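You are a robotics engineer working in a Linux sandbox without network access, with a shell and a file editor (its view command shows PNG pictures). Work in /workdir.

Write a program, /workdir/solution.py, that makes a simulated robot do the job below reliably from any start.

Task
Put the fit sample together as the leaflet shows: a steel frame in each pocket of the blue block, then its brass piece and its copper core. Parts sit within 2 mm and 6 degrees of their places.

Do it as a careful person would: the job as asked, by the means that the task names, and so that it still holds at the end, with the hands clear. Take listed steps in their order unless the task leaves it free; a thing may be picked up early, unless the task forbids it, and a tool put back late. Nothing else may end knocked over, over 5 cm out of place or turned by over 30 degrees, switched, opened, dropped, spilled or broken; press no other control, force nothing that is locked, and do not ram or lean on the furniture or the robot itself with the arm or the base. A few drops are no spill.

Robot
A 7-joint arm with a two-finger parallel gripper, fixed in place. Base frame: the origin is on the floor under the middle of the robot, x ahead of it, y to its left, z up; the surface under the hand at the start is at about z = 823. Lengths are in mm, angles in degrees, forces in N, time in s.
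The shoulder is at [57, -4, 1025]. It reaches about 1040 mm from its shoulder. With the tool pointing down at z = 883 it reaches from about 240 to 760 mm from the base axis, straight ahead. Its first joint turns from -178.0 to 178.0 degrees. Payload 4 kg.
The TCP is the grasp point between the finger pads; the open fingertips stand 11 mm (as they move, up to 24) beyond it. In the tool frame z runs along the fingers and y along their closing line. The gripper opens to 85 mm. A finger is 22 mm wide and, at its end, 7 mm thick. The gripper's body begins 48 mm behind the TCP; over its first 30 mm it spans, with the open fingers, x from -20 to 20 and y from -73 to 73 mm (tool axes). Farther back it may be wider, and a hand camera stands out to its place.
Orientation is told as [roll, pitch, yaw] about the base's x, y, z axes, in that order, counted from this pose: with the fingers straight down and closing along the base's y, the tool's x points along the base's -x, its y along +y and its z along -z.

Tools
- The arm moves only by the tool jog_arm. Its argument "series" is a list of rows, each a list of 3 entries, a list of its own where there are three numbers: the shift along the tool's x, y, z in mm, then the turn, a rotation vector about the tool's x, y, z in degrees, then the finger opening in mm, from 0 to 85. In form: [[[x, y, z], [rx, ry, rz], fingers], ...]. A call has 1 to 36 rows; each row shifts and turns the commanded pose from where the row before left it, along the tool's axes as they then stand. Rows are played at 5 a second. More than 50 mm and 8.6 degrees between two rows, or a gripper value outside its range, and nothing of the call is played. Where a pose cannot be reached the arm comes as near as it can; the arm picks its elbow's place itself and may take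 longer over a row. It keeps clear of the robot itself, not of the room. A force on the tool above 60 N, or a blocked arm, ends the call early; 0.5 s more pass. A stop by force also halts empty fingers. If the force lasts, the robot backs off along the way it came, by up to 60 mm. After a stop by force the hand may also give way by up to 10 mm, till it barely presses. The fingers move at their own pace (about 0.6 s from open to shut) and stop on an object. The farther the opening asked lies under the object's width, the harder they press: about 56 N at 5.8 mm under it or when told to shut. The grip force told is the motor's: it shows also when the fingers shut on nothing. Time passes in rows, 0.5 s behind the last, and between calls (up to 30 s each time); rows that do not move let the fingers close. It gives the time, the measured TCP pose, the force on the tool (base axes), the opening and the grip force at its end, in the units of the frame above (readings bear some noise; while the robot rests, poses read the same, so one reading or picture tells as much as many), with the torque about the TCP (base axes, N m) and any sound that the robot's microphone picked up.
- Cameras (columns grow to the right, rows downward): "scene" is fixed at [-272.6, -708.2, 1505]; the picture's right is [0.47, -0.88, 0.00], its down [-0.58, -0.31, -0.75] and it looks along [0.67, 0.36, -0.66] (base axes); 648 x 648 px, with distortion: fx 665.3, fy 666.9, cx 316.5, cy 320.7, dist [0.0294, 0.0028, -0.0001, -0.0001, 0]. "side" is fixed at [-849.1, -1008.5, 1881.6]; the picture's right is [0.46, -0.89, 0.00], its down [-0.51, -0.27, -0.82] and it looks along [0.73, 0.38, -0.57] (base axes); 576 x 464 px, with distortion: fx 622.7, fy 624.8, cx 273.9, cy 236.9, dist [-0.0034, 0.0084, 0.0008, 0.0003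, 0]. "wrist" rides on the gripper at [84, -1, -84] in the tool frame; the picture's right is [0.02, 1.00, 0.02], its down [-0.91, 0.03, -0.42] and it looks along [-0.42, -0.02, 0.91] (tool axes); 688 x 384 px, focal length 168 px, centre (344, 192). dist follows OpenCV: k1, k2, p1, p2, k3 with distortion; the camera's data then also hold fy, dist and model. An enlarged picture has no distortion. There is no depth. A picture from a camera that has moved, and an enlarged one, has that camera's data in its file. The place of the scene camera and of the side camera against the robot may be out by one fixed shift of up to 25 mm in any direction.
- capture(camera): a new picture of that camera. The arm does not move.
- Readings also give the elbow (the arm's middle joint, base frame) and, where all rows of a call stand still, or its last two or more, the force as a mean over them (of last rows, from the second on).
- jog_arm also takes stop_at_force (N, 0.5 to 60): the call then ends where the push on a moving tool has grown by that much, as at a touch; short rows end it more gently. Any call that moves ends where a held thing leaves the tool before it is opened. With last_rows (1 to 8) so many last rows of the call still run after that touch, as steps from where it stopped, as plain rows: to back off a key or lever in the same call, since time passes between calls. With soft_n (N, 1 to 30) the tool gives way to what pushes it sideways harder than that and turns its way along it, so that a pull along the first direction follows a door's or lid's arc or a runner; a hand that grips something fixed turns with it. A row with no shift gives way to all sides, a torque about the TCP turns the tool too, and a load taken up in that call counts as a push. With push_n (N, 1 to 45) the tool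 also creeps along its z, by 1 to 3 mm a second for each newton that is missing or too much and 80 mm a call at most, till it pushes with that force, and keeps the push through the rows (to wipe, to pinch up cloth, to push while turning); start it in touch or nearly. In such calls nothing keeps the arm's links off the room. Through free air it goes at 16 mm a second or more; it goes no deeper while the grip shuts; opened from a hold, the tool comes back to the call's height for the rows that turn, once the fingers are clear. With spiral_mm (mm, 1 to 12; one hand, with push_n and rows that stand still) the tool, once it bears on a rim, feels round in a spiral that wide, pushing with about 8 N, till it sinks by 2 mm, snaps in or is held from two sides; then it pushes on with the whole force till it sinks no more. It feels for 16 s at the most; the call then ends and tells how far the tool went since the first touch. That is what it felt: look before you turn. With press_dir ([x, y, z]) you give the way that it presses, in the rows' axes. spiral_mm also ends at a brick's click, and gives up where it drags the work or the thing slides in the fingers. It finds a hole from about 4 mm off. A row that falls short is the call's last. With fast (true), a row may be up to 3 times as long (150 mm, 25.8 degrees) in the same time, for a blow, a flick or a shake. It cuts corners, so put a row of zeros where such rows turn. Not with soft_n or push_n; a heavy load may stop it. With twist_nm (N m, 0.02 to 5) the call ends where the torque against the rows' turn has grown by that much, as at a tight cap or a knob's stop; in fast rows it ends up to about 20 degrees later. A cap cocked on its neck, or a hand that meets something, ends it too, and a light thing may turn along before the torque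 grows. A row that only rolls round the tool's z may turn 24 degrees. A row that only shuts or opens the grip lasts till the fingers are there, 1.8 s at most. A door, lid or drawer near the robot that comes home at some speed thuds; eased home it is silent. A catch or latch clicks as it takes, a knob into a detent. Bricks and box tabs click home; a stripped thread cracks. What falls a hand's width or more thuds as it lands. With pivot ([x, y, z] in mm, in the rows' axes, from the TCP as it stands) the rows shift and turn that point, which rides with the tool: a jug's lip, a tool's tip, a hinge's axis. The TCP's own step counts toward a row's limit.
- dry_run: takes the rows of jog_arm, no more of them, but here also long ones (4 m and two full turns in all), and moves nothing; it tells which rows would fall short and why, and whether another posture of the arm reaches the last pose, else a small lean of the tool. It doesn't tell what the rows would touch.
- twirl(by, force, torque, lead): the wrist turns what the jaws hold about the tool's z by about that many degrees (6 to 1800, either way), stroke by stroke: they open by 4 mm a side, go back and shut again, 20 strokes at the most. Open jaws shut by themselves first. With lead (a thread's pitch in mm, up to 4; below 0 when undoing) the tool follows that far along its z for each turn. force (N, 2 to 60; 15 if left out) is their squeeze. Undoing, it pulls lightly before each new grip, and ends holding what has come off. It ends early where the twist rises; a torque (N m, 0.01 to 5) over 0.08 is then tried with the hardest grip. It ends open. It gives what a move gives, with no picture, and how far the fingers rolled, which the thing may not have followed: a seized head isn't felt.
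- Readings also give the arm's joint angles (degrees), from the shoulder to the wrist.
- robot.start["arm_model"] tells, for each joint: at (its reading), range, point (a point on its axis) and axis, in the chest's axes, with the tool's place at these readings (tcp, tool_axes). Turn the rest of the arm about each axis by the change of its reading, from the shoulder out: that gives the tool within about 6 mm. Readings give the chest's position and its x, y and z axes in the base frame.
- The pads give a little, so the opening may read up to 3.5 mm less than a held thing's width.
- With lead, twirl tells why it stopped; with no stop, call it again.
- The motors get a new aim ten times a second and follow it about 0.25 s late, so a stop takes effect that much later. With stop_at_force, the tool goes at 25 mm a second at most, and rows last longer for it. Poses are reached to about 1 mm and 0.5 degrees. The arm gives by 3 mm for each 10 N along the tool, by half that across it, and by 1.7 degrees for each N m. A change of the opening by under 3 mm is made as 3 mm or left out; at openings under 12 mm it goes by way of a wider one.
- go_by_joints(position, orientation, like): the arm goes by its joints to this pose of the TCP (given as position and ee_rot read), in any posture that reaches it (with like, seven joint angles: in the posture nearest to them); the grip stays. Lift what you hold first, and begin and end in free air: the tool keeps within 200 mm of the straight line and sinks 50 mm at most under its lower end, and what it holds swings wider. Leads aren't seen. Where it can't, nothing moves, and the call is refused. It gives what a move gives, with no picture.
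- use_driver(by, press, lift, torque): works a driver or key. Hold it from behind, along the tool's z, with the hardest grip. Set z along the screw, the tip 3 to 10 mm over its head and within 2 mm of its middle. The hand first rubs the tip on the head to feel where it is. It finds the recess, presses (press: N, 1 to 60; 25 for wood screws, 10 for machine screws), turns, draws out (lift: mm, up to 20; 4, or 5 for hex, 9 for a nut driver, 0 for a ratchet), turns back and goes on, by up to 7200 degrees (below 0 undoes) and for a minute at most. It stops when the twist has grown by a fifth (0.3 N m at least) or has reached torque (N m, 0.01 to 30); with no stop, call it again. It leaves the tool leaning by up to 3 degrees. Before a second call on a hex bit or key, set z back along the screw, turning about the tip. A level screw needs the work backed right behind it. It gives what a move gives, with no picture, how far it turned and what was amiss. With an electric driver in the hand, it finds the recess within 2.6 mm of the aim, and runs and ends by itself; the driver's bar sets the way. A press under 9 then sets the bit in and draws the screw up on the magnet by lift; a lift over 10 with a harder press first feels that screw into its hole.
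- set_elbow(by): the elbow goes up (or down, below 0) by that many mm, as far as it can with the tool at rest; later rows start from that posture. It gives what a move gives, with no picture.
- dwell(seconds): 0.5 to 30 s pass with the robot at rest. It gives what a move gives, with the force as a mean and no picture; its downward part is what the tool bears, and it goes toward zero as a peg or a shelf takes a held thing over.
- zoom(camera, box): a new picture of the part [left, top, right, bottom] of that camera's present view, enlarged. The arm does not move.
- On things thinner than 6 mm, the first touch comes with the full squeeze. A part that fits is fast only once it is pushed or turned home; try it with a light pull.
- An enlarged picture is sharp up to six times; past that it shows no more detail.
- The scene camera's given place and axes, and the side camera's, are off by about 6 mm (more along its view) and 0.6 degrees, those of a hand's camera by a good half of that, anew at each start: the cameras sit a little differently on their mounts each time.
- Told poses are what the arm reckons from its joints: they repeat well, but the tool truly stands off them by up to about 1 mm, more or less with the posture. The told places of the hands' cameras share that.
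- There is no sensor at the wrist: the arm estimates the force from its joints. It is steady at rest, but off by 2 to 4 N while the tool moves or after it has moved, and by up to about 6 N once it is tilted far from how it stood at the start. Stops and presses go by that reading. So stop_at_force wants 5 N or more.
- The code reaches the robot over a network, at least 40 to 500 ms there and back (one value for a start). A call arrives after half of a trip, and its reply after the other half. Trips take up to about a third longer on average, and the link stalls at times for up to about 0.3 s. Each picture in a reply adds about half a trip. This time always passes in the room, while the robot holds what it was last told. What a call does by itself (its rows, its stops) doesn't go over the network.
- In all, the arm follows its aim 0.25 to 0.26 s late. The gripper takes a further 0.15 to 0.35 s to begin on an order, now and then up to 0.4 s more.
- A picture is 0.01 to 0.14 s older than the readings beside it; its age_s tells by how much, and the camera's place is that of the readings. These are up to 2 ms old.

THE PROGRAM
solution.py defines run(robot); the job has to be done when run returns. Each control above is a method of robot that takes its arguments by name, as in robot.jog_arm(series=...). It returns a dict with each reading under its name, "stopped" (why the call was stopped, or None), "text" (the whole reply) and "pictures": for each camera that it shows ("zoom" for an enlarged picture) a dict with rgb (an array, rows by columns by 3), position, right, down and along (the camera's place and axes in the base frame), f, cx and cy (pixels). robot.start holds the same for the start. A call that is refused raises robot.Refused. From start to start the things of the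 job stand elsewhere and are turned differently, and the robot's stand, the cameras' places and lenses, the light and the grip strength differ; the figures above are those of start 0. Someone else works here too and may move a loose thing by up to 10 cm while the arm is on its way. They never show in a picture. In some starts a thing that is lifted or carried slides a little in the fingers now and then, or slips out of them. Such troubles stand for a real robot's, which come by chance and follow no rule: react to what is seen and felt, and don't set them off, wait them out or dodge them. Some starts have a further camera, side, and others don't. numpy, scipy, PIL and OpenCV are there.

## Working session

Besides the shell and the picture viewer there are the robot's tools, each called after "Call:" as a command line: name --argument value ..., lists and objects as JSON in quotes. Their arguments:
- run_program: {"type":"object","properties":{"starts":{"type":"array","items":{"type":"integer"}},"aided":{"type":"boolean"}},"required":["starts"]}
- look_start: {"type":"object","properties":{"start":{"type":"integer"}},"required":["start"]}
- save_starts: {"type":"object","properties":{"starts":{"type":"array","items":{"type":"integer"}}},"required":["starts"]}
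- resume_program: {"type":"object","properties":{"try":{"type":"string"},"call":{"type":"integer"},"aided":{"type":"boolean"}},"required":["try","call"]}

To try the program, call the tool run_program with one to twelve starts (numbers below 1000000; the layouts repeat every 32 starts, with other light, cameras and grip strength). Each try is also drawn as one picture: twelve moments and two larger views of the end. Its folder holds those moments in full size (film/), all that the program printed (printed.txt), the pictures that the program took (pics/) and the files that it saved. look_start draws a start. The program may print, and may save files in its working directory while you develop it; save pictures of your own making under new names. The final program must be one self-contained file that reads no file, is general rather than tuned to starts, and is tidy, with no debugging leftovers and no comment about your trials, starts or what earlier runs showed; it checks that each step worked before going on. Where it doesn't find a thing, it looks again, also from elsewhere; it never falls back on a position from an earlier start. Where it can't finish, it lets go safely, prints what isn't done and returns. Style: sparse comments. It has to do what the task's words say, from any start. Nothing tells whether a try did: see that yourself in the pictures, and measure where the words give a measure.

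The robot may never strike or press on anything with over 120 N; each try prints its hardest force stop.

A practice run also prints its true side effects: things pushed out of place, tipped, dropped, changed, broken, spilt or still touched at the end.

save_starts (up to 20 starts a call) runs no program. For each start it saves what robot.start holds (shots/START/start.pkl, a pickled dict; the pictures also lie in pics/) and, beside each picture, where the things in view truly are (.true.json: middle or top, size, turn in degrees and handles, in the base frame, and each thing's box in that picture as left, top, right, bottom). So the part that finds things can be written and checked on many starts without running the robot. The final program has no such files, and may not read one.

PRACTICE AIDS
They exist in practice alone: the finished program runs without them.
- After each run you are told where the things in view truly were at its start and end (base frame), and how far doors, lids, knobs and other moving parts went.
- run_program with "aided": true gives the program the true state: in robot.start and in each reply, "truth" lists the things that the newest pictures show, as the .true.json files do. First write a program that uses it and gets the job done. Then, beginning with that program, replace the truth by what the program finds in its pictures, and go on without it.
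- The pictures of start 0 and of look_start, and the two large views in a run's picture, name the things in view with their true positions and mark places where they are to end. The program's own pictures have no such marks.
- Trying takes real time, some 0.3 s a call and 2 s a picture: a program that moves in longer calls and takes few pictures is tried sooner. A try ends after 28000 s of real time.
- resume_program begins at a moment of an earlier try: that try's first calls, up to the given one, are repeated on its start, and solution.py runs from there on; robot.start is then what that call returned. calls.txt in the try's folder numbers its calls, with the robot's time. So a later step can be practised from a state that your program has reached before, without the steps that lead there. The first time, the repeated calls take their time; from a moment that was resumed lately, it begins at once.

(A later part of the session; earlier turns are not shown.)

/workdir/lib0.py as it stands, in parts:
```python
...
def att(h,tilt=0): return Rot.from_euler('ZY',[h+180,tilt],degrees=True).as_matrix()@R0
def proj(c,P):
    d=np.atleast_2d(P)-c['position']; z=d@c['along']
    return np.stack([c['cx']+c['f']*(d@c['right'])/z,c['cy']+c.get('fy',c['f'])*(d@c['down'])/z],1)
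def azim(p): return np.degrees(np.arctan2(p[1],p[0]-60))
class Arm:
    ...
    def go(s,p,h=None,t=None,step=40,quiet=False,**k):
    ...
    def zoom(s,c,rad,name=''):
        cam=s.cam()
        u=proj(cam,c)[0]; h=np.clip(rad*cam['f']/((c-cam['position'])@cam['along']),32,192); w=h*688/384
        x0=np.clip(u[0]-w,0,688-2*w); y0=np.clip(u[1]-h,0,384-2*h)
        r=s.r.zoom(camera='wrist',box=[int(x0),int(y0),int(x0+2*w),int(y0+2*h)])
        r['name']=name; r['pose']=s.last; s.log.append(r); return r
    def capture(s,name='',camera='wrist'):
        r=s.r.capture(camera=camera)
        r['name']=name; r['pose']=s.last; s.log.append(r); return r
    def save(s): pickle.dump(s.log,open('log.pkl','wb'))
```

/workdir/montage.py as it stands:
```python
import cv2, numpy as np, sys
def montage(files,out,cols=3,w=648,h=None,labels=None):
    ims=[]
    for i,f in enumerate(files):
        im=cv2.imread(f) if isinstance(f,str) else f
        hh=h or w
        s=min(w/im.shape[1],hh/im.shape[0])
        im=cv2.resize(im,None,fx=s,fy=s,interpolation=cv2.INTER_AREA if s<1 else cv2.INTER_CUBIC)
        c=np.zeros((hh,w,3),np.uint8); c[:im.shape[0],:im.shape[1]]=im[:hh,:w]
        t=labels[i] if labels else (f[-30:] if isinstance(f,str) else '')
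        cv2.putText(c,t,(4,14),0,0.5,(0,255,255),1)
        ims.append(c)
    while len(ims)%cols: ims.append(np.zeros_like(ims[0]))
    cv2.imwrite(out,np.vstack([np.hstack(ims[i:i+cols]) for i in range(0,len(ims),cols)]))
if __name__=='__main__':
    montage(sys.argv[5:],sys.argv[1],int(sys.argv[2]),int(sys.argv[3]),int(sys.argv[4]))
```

View /workdir/my/a.png

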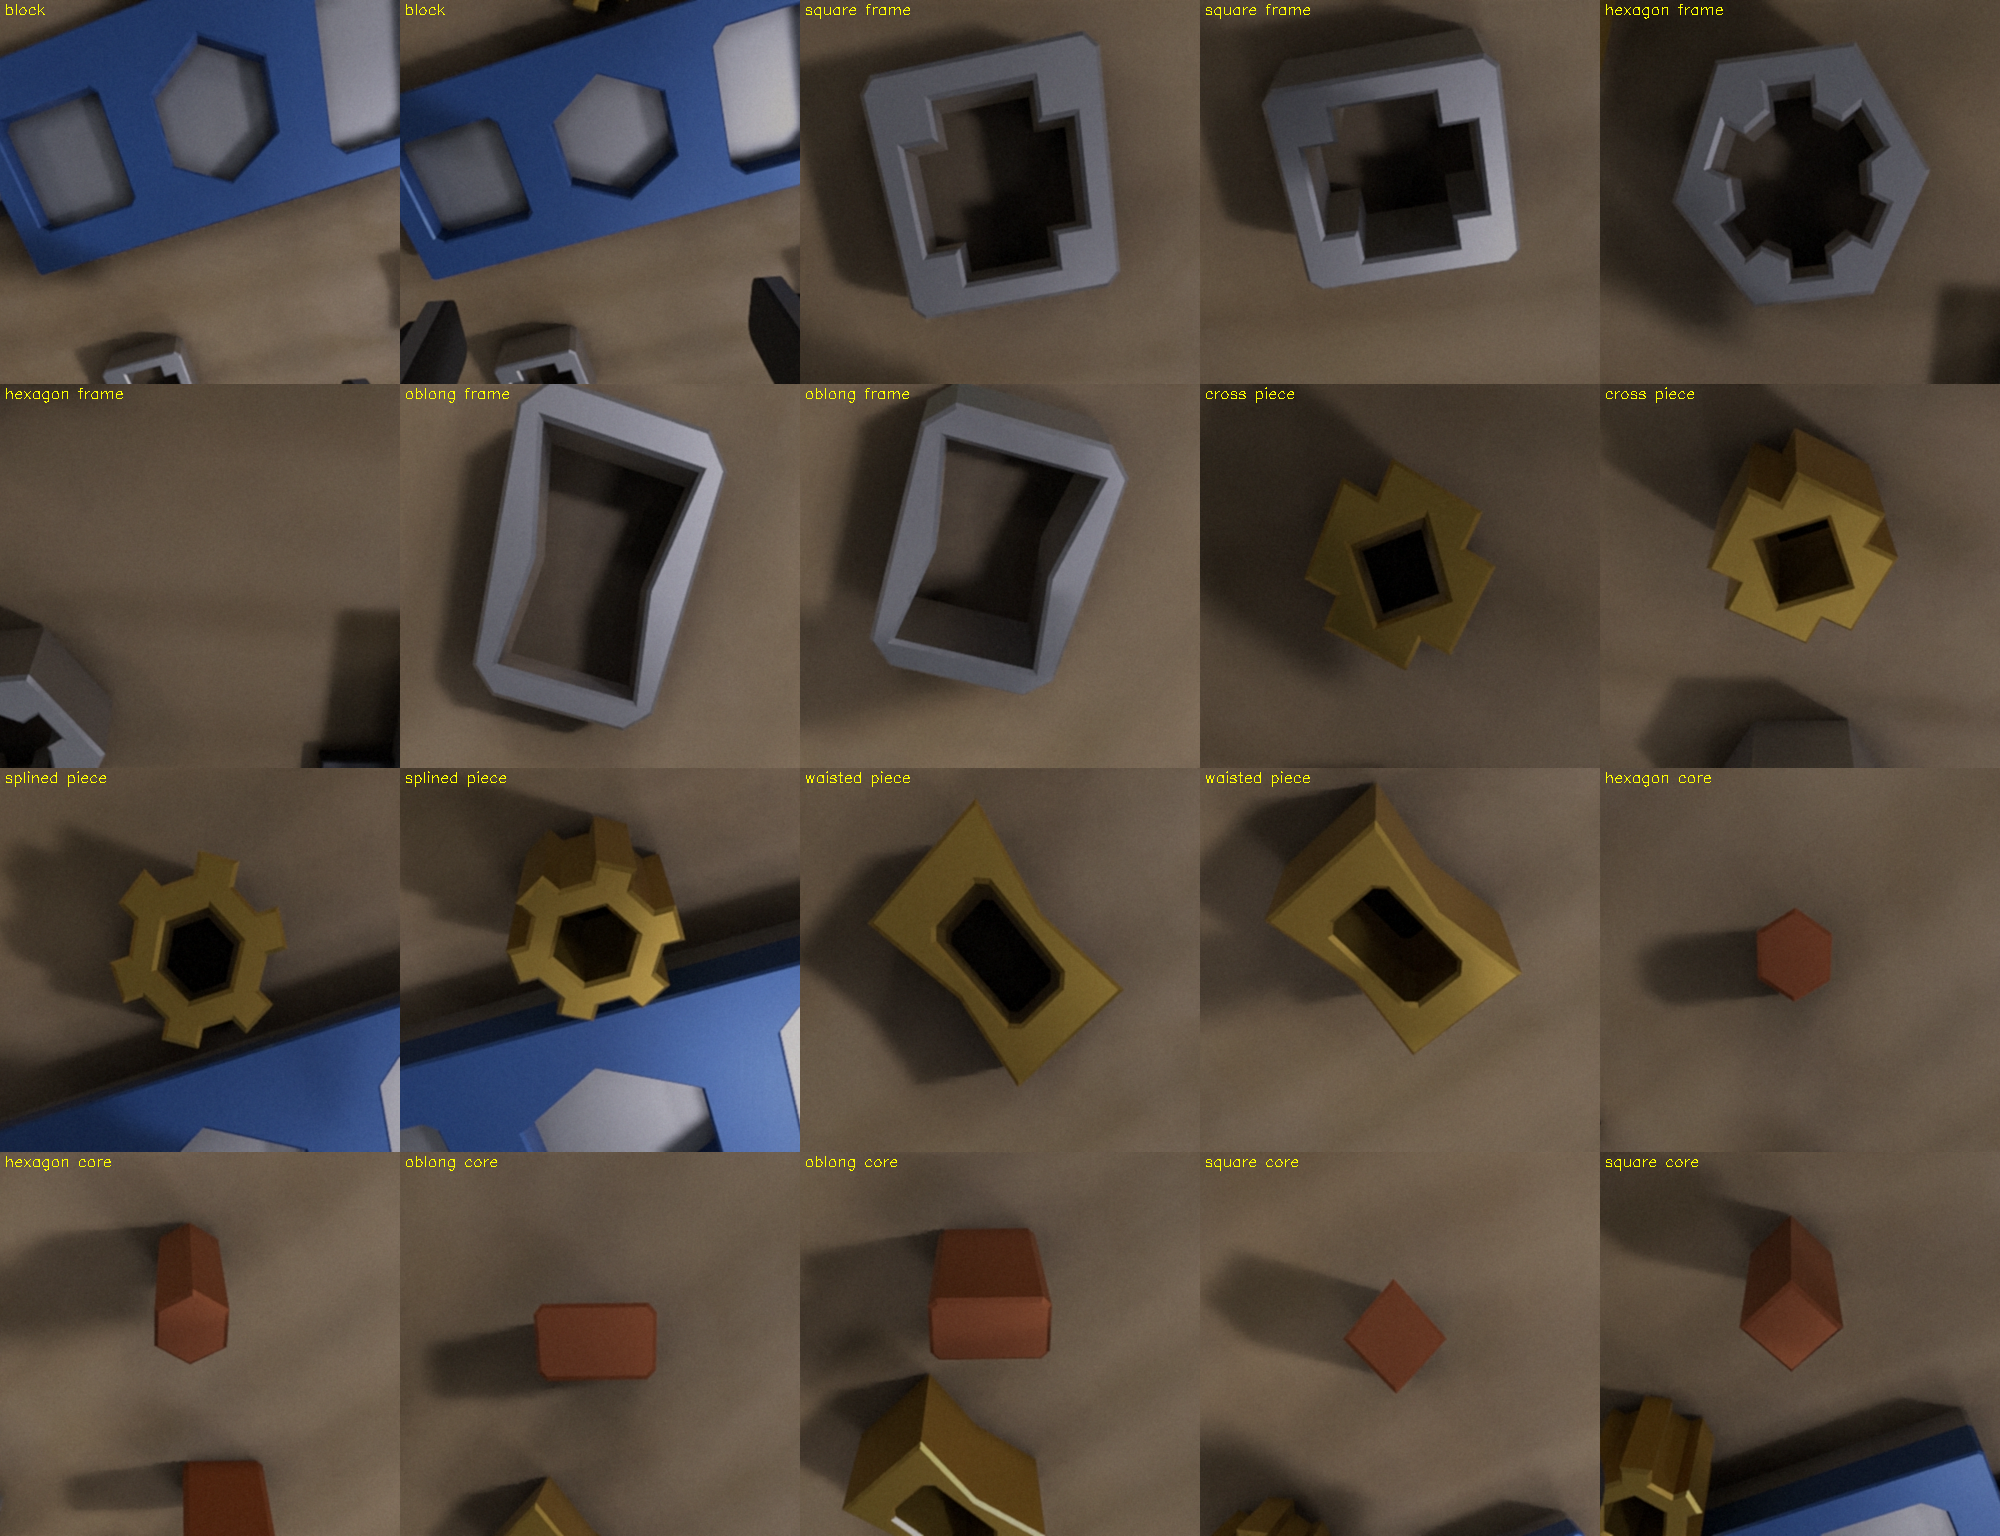

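```bash
cd /workdir; cat > rect.py <<'E'
from lib0 import *
from montage import montage
L=pickle.load(open('runs/005_start1/log.pkl','rb'))
T=pickle.load(open('my/truth.pkl','rb'))[1]
ims=[];lab=[]
for i,r in enumerate(L[1:]):
    n=r['name']
    if i%5==0 and n!='block':
        t=T[n]; c=np.array(t['centre']); c[2]=t['foot_top_z'][1]
        k=8 if 'frame' in n else 11 if 'piece' in n else 16
        g=(np.arange(600)-300)/k; X,Y=np.meshgrid(g,-g)
        R=Rot.from_euler('z',t['yaw'],degrees=True).as_matrix()
        P=np.stack([X,Y,0*X],-1).reshape(-1,3)@R.T+c
        cam=r['pictures']['zoom']; u=proj(cam,P).reshape(600,600,2).astype('f4')
        im=cv2.remap(cam['rgb'][...,::-1],u[...,0],u[...,1],cv2.INTER_CUBIC)
        im=(255*(im/255.)**0.55).astype('u1')
        for v in range(-35,36,5):
            for w in range(-35,36,5):
                cv2.circle(im,(300+v*k,300+w*k),2 if v%10==0 and w%10==0 else 1,(0,0,255) if v==0 or w==0 else (255,255,0),-1)
        ims.append(im); lab.append(n+f' {k}')
montage(ims,'my/a.png',3,600,600,lab)
E
python3 rect.py
```

```text
(no output)
```

View /workdir/my/a.png

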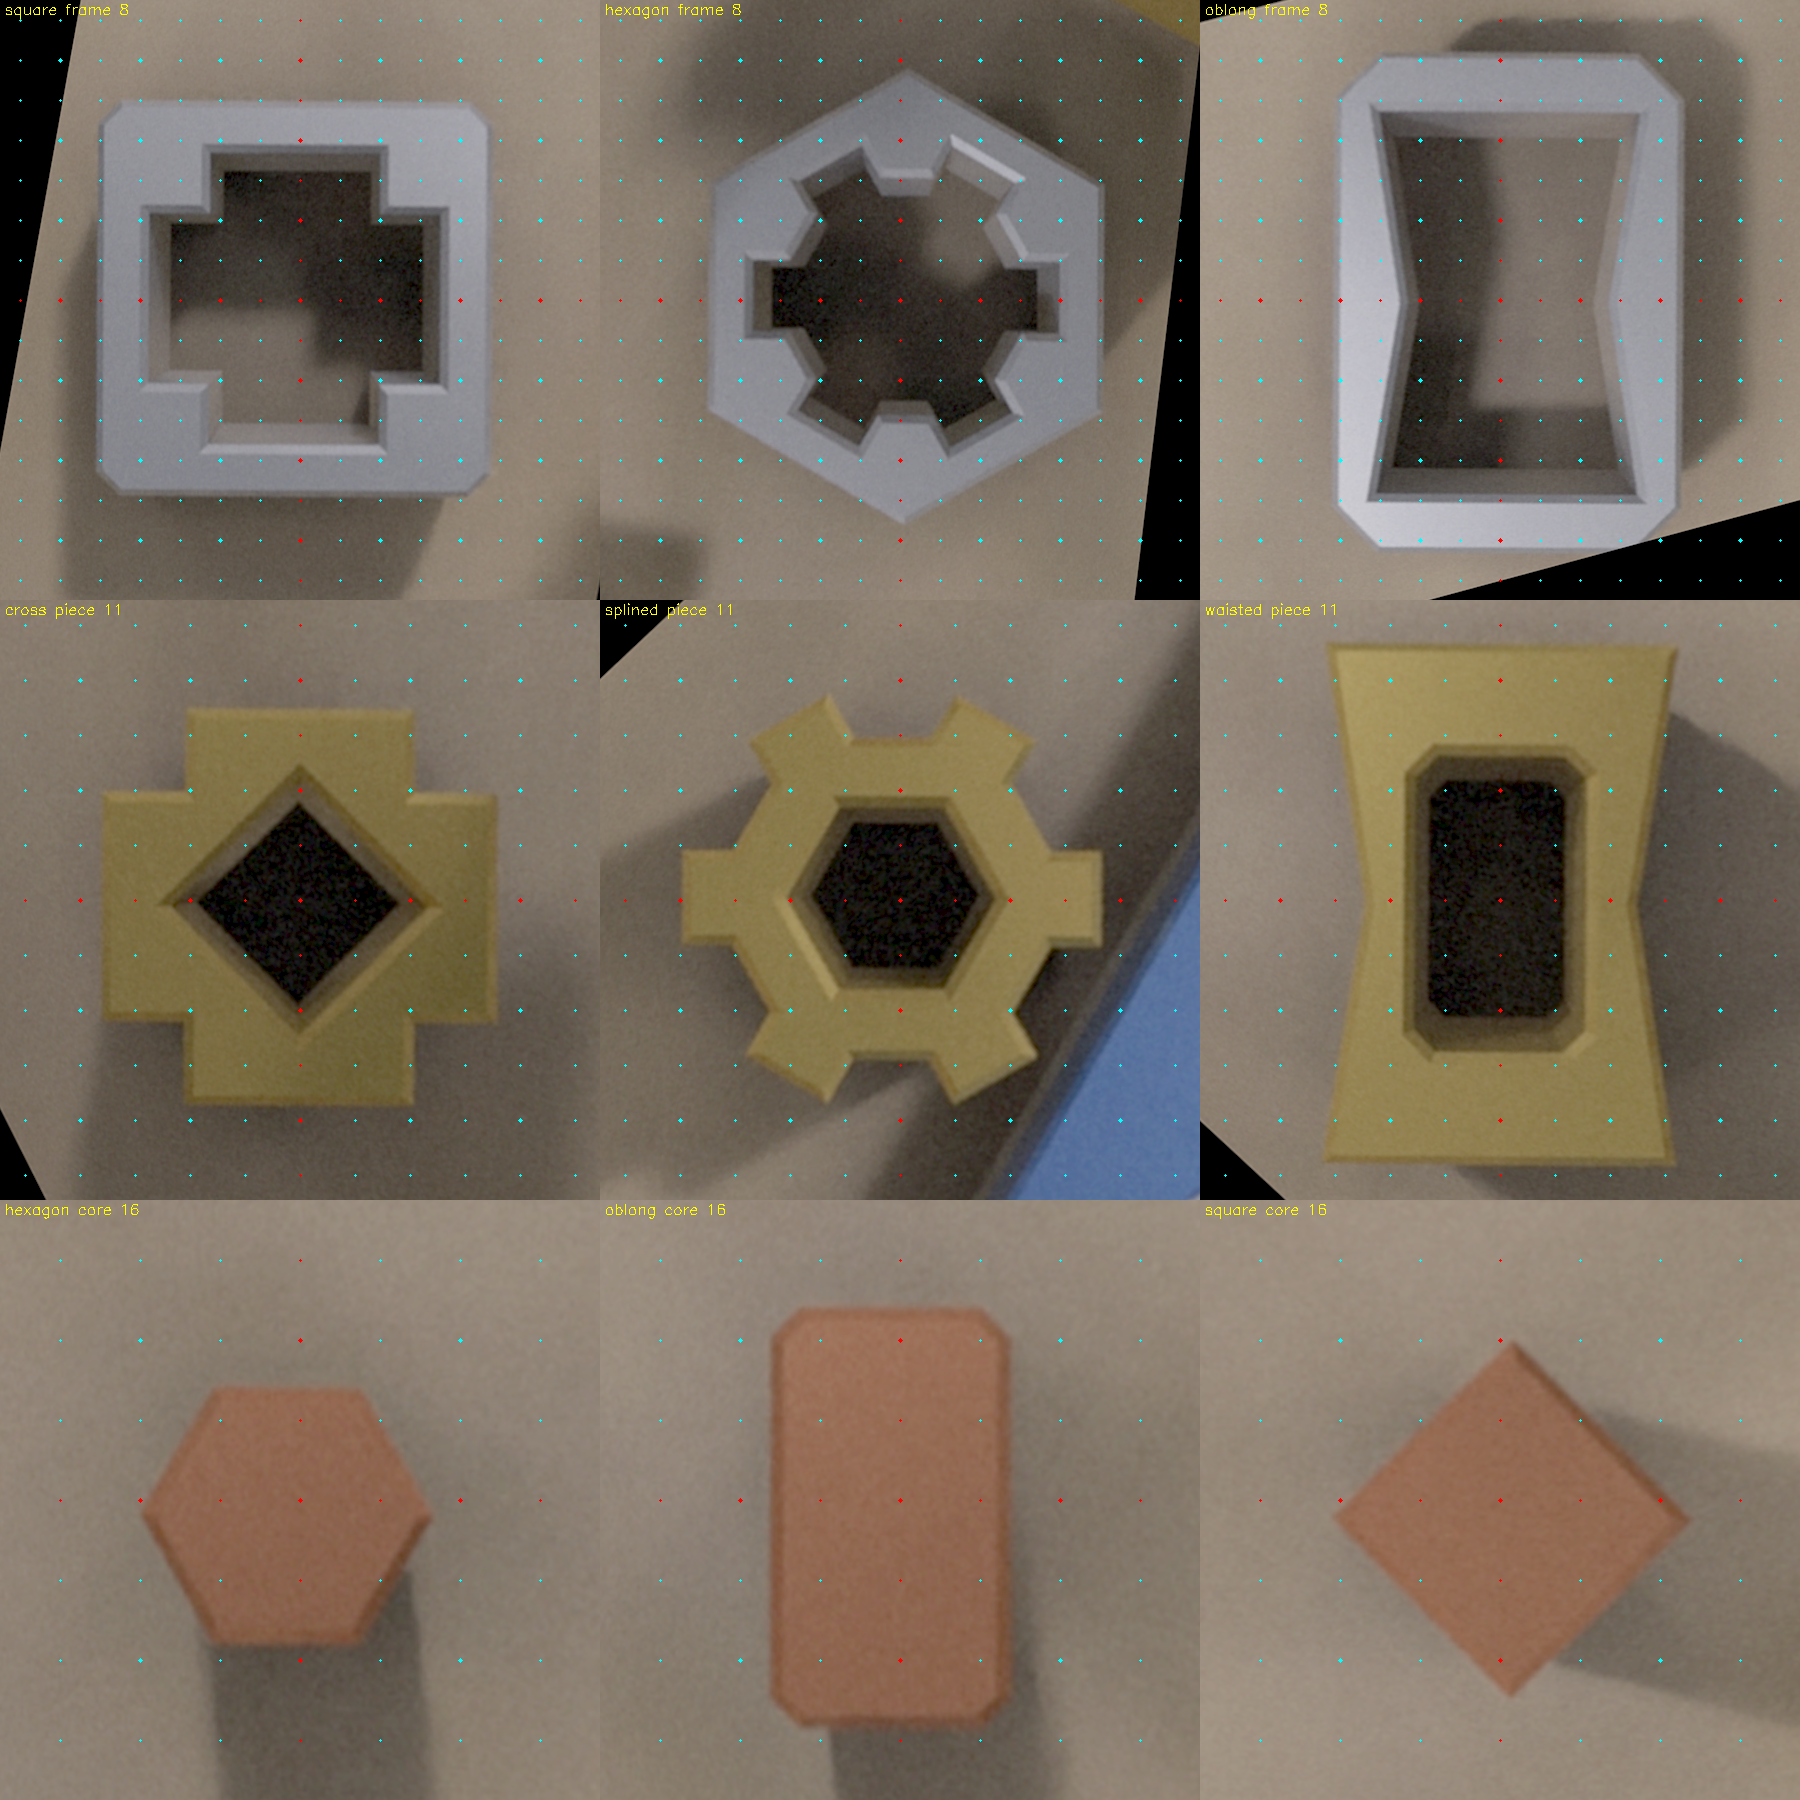

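```bash
cd /workdir; cat >> lib0.py <<'E'
def rays(c,uv):
    uv=np.atleast_2d(uv)
    return c['along']+np.outer((uv[:,0]-c['cx'])/c['f'],c['right'])+np.outer((uv[:,1]-c['cy'])/c.get('fy',c['f']),c['down'])
def on_plane(c,uv,z):
    d=rays(c,uv); return c['position']+d*((z-c['position'][2])/np.minimum(d[:,2],-1e-3))[:,None]
def blue_slabs(c,z):
    hsv=cv2.cvtColor(cv2.GaussianBlur(c['rgb'],(0,0),0.8),cv2.COLOR_RGB2HSV)
    m=cv2.inRange(hsv,(98,80,35),(125,255,255))
    cs,h=cv2.findContours(m,cv2.RETR_CCOMP,cv2.CHAIN_APPROX_NONE)
    out=[]
    for i,k in enumerate(cs):
        if h[0][i][3]>=0 or len(k)<50: continue
        P=on_plane(c,k[:,0],z)[:,:2].astype('f4')
        ctr,(a,b),ang=cv2.minAreaRect(P)
        if a<b: a,b,ang=b,a,ang+90
        if b<20: continue
        holes=[cv2.contourArea(on_plane(c,q[:,0],z)[:,:2].astype('f4'))/(a*b) for j,q in enumerate(cs) if h[0][j][3]==i]
        n=sum(0.02<x<0.2 for x in holes)
        cost=abs(np.log(a/240))*4+abs(np.log(a/b/2.4))*3+0.4*abs(n-3)+2*(1-cv2.contourArea(P)/(a*b))
        out.append((round(cost,2),np.round(ctr),round(a),round(b),round(ang),n))
    return sorted(out,key=lambda x:x[0])
E
cat > t0.py <<'E'
from lib0 import *
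A=pickle.load(open('my/truth.pkl','rb'))
for i in range(32):
    s=pickle.load(open(f'shots/{i}/start.pkl','rb'))
    z=s['position'][2]-275
    o=blue_slabs(s['pictures']['scene'],z)
    o2=blue_slabs(s['pictures']['scene'],A[i]['square frame']['foot_top_z'][1]-5)
    print(i,o[0],o[1][0],o2[0][1:5],[blue_slabs(s['pictures'][k],z)[0][:2] for k in ('side','wrist') if blue_slabs(s['pictures'][k],z)])
E
python3 t0.py | sed 's/np.float64//g;s/array//g'
```

```text
0 ((0.5), ([ 406., -387.]), 257, 102, 41, 3) 2.68 (([ 373., -403.]), 244, 97, 41) [((0.66), ([ 427., -388.])), ((0.99), ([ 374., -449.]))]
1 ((0.3), ([ 346., -404.]), 234, 98, 48, 3) 2.7 (([ 345., -422.]), 241, 101, 48) [((0.31), ([ 312., -425.])), ((0.52), ([ 320., -415.]))]
2 ((0.93), ([ 348., -293.]), 204, 87, 54, 3) 2.96 (([ 390., -289.]), 216, 92, 54) [((0.84), ([ 344., -292.])), ((3.08), ([ 868., -610.]))]
3 ((0.68), ([ 419., -384.]), 210, 86, 45, 3) 3.49 (([ 417., -403.]), 219, 90, 45) [((0.75), ([ 416., -375.])), ((1.83), ([ 401., -412.]))]
4 ((0.75), ([ 315., -516.]), 216, 93, 43, 3) 3.45 (([ 376., -536.]), 235, 102, 43) [((0.71), ([ 287., -513.])), ((0.95), ([ 377., -503.]))]
5 ((0.57), ([ 406., -296.]), 225, 89, 43, 3) 4.1 (([ 390., -329.]), 238, 94, 43) [((0.48), ([ 361., -344.])), ((0.78), ([ 378., -328.]))]
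6 ((0.24), ([ 412., -353.]), 239, 96, 52, 3) 6.55 (([ 392., -363.]), 231, 93, 52) [((0.33), ([ 425., -349.])), ((0.26), ([ 396., -364.]))]
7 ((0.51), ([ 454., -387.]), 235, 104, 55, 3) 2.34 (([ 403., -388.]), 220, 97, 55) [((0.41), ([ 396., -450.])), ((0.89), ([ 397., -436.]))]
8 ((0.25), ([ 495., -421.]), 241, 102, 49, 3) 4.99 (([ 492., -386.]), 228, 97, 49) [((0.3), ([ 482., -423.])), ((0.49), ([ 516., -389.]))]
9 ((0.37), ([ 524., -425.]), 229, 94, 60, 3) 6.13 (([ 522., -379.]), 213, 88, 60) [((0.77), ([ 520., -425.])), ((1.15), ([ 563., -351.]))]
10 ((0.3), ([ 325., -495.]), 239, 94, 32, 3) 4.17 (([ 346., -489.]), 245, 96, 32) [((0.38), ([ 302., -482.])), ((0.59), ([ 348., -481.]))]
11 ((0.83), ([ 485., -357.]), 209, 82, 49, 3) 6.57 (([ 509., -340.]), 216, 85, 49) [((1.04), ([ 489., -316.])), ((1.23), ([ 495., -340.]))]
12 ((0.61), ([ 406., -371.]), 263, 105, 43, 3) 3.35 (([ 379., -385.]), 252, 100, 43) [((0.56), ([ 389., -438.])), ((0.79), ([ 392., -413.]))]
13 ((0.57), ([ 475., -484.]), 261, 104, 50, 3) 4.23 (([ 445., -504.]), 247, 98, 50) [((0.58), ([ 427., -566.])), ((0.54), ([ 459., -531.]))]
14 ((0.18), ([ 479., -216.]), 240, 101, 77, 3) 2.03 (([ 495., -206.]), 247, 104, 77) [((0.27), ([ 480., -193.])), ((0.53), ([ 477., -191.]))]
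15 ((0.36), ([ 520., -131.]), 233, 93, 82, 3) 4.39 (([ 520., -133.]), 234, 93, 82) [((1.38), ([ 509., -116.])), ((2.03), ([ 502., -115.]))]
16 ((0.34), ([ 471., -412.]), 232, 94, 46, 3) 3.36 (([ 504., -403.]), 245, 99, 46) [((0.44), ([ 533., -378.])), ((0.75), ([ 488., -387.]))]
17 ((0.39), ([ 308., -480.]), 231, 92, 43, 3) 2.58 (([ 301., -490.]), 235, 93, 43) [((0.46), ([ 292., -473.])), ((0.59), ([ 282., -474.]))]
18 ((0.74), ([ 372., -356.]), 211, 85, 52, 3) 7.38 (([ 419., -332.]), 230, 93, 52) [((0.63), ([ 456., -288.])), ((2.87), ([ 430., -251.]))]
19 ((0.32), ([ 485., -259.]), 244, 98, 59, 3) 4.68 (([ 484., -263.]), 246, 98, 59) [((0.41), ([ 491., -282.])), ((0.45), ([ 497., -267.]))]
20 ((0.59), ([ 244., -449.]), 220, 88, 38, 3) 3.43 (([ 255., -424.]), 213, 86, 38) [((0.59), ([ 293., -419.])), ((0.46), ([ 285., -406.]))]
21 ((0.43), ([ 457., -476.]), 232, 99, 49, 3) 3.36 (([ 478., -476.]), 237, 101, 49) [((0.43), ([ 468., -488.])), ((0.54), ([ 464., -450.]))]
22 ((0.35), ([ 458., -386.]), 233, 93, 56, 3) 5.38 (([ 480., -370.]), 246, 98, 56) [((0.24), ([ 454., -388.])), ((0.7), ([ 474., -378.]))]
23 ((0.32), ([ 282., -472.]), 235, 94, 34, 3) 3.28 (([ 290., -470.]), 237, 95, 34) [((0.34), ([ 292., -462.])), ((1.82), ([  759., -1123.]))]
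24 ((0.35), ([ 492., -301.]), 248, 99, 53, 3) 6.44 (([ 499., -268.]), 235, 94, 53) [((1.02), ([ 534., -255.])), ((0.49), ([ 521., -279.]))]
25 ((0.71), ([ 318., -451.]), 212, 86, 40, 3) 4.16 (([ 354., -442.]), 221, 90, 40) [((0.75), ([ 364., -428.])), ((0.97), ([ 327., -448.]))]
26 ((1.13), ([ 308., -422.]), 249, 96, 37, 2) 3.82 (([ 303., -427.]), 252, 97, 37) [((0.53), ([ 299., -427.])), ((0.33), ([ 306., -410.]))]
27 ((0.63), ([ 410., -447.]), 217, 89, 41, 3) 4.15 (([ 426., -444.]), 220, 90, 41) [((0.85), ([ 411., -457.])), ((1.7), ([ 413., -464.]))]
28 ((0.36), ([ 523., -435.]), 240, 93, 47, 3) 2.91 (([ 560., -416.]), 249, 97, 47) [((0.47), ([ 515., -448.])), ((0.97), ([ 528., -380.]))]
29 ((0.32), ([ 404., -386.]), 234, 94, 52, 3) 4.53 (([ 403., -387.]), 233, 94, 52) [((0.35), ([ 405., -364.])), ((1.42), ([ 405., -388.]))]
30 ((0.61), ([ 397., -403.]), 217, 88, 45, 3) 6.15 (([ 374., -407.]), 208, 85, 45) [((0.64), ([ 386., -464.])), ((0.38), ([ 382., -439.]))]
31 ((0.71), ([ 502., -482.]), 271, 110, 54, 3) 3.02 (([ 505., -451.]), 257, 104, 54) [((0.58), ([ 522., -467.])), ((0.96), ([ 562., -436.]))]
```

```bash
cd /workdir; cat > t0.py <<'E'
from lib0 import *
A=pickle.load(open('my/truth.pkl','rb'))
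im=np.full((700,1400,3),255,'u1'); U=[]
for i in range(32):
    s=pickle.load(open(f'shots/{i}/start.pkl','rb'))
    o=blue_slabs(s['pictures']['scene'],A[i]['square frame']['foot_top_z'][1]-5)[0]
    a=np.radians(o[4]); M=np.array([[np.cos(a),np.sin(a)],[np.sin(a),-np.cos(a)]])
    f=lambda p:tuple((M@(np.array(p[:2])-o[1])+[700,350]).astype(int))
    for n,t in A[i].items():
        part=n.split()[-1] in('core','frame','piece')
        cv2.circle(im,f(t['centre']),4 if part else int(t['size'][1]/2),(0,0,0) if part else (0,0,255),-1 if part else 1)
    U.append((M@(np.array([60,0])-o[1])).round())
print(np.array(U).T)
for x in range(0,1400,100): cv2.line(im,(x,0),(x,700),(200,200,200))
for x in range(50,700,100): cv2.line(im,(0,x),(1400,x),(200,200,200))
cv2.imwrite('my/a.png',cv2.resize(im,None,fx=.7,fy=.7,interpolation=cv2.INTER_AREA))
E
python3 t0.py
```

```text
[[  28.  123.   40.   33.  134.  -17.   82.  121.    8.   97.   17.  -38.   29.  139.  103.   68.  -19.  158.   41.    7.  107.   85.   72.   72.  -50.   59.   63.   15.  -37.   94.   66.  103.]
 [-509. -494. -437. -537. -608. -466. -485. -504. -579. -590. -566. -562. -499. -619. -470. -474. -599. -523. -487. -499. -454. -628. -555. -518. -512. -528. -487. -575. -649. -509. -510. -625.]]
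```

View /workdir/my/a.png

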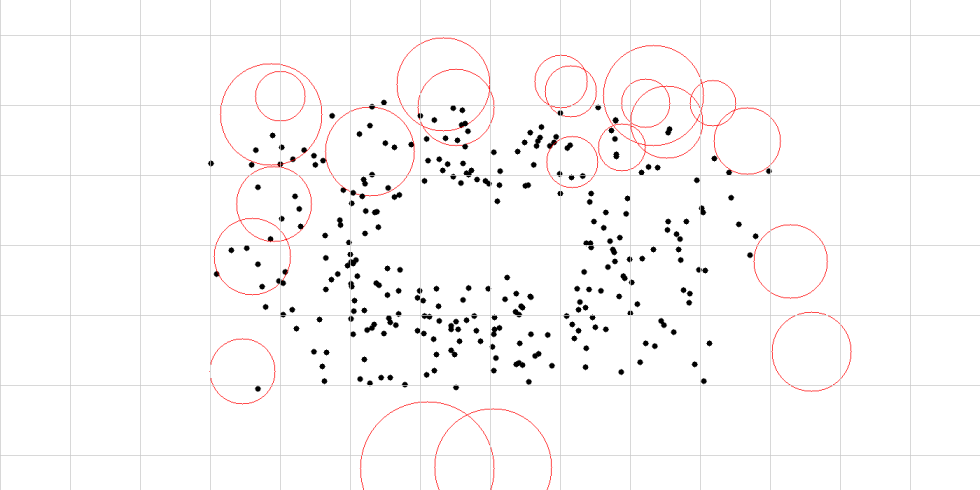

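```bash
cd /workdir; cat lib0.py > solution.py; cat >> solution.py <<'E'
def run(robot):
    a=Arm(robot)
    try: work(robot,a)
    finally:
        a.log.append(dict(name='start',start=robot.start)); a.save()
SH=np.array([60,0,1025.])
def reachable(p,h,t):
    for i in range(40):
        w=p-310*att(h,t)[:,2]-SH; d=np.linalg.norm(w); e=np.array([*(p-SH)[:2],0]); e/=np.linalg.norm(e)
        if d>700: p=p-10*e
        elif d<300 or w@e<170: p=p+10*e
        else: break
    return p
def work(robot,a):
    s=robot.start
    T={t['name']:t for t in s['truth']}
    z0=min(t['foot_top_z'][0] for t in T.values())
    o=blue_slabs(s['pictures']['scene'],z0+20)[0]
    B=np.array([*o[1],z0+20.]); az=azim(B); hd=az+(o[4]+90-az+90)%180-90
    w=np.array([np.cos(np.radians(hd)),np.sin(np.radians(hd)),0]); u=np.cross([0,0,1],w)
    a.go(a.p+[0,0,40])
    for rel,t,off,hh in [(0,0,0,300),(-110,0,60,270),(0,-35,-40,270),(110,0,60,270),(0,15,150,250)]:
        R=att(az+rel,t); p=B+att(az+rel)[:,0]*off-R@a.cp; p[2]=z0+hh
        a.go(reachable(p,az+rel,t),az+rel,t); a.zoom(B,110,'cal')
    for uu,ww,t in [(-390,-170,-14),(-260,-220,-14),(-130,-170,-14),(0,-220,-14),(130,-170,-14),(260,-220,-14),(390,-170,-14),(330,-50,-22),(165,-20,-22),(0,-50,-22),(-165,-20,-22),(-330,-50,-22)]:
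        p=B+uu*u+ww*w+[0,0,430]-att(hd,t)@a.cp
        a.go(reachable(p,hd,t),hd,t)
        hgt=int(192+0.2*a.f); wd=int(hgt*344/384)
        r=robot.zoom(camera='wrist',box=[344-wd,0,344+wd,hgt]); r['name']='survey'; r['pose']=a.last; a.log.append(r)
    a.go(B+[0,0,260],az,0)
    for rel,t,off,hh in [(0,0,0,130),(0,-25,-20,100),(0,10,90,90),(-50,0,60,80),(50,0,60,80)]:
        R=att(hd+rel,t); p=B+att(hd+rel)[:,0]*off-R@a.cp; p[2]=z0+hh
        a.go(reachable(p,hd+rel,t),hd+rel,t); a.zoom(B,80,'near')
    a.go(B+[0,0,150],hd,0)
    for g in (85,50,20,0):
        a.g=g; a.go(a.p); a.go(a.p); a.capture('hand')
E
```

```text
(no output)
```

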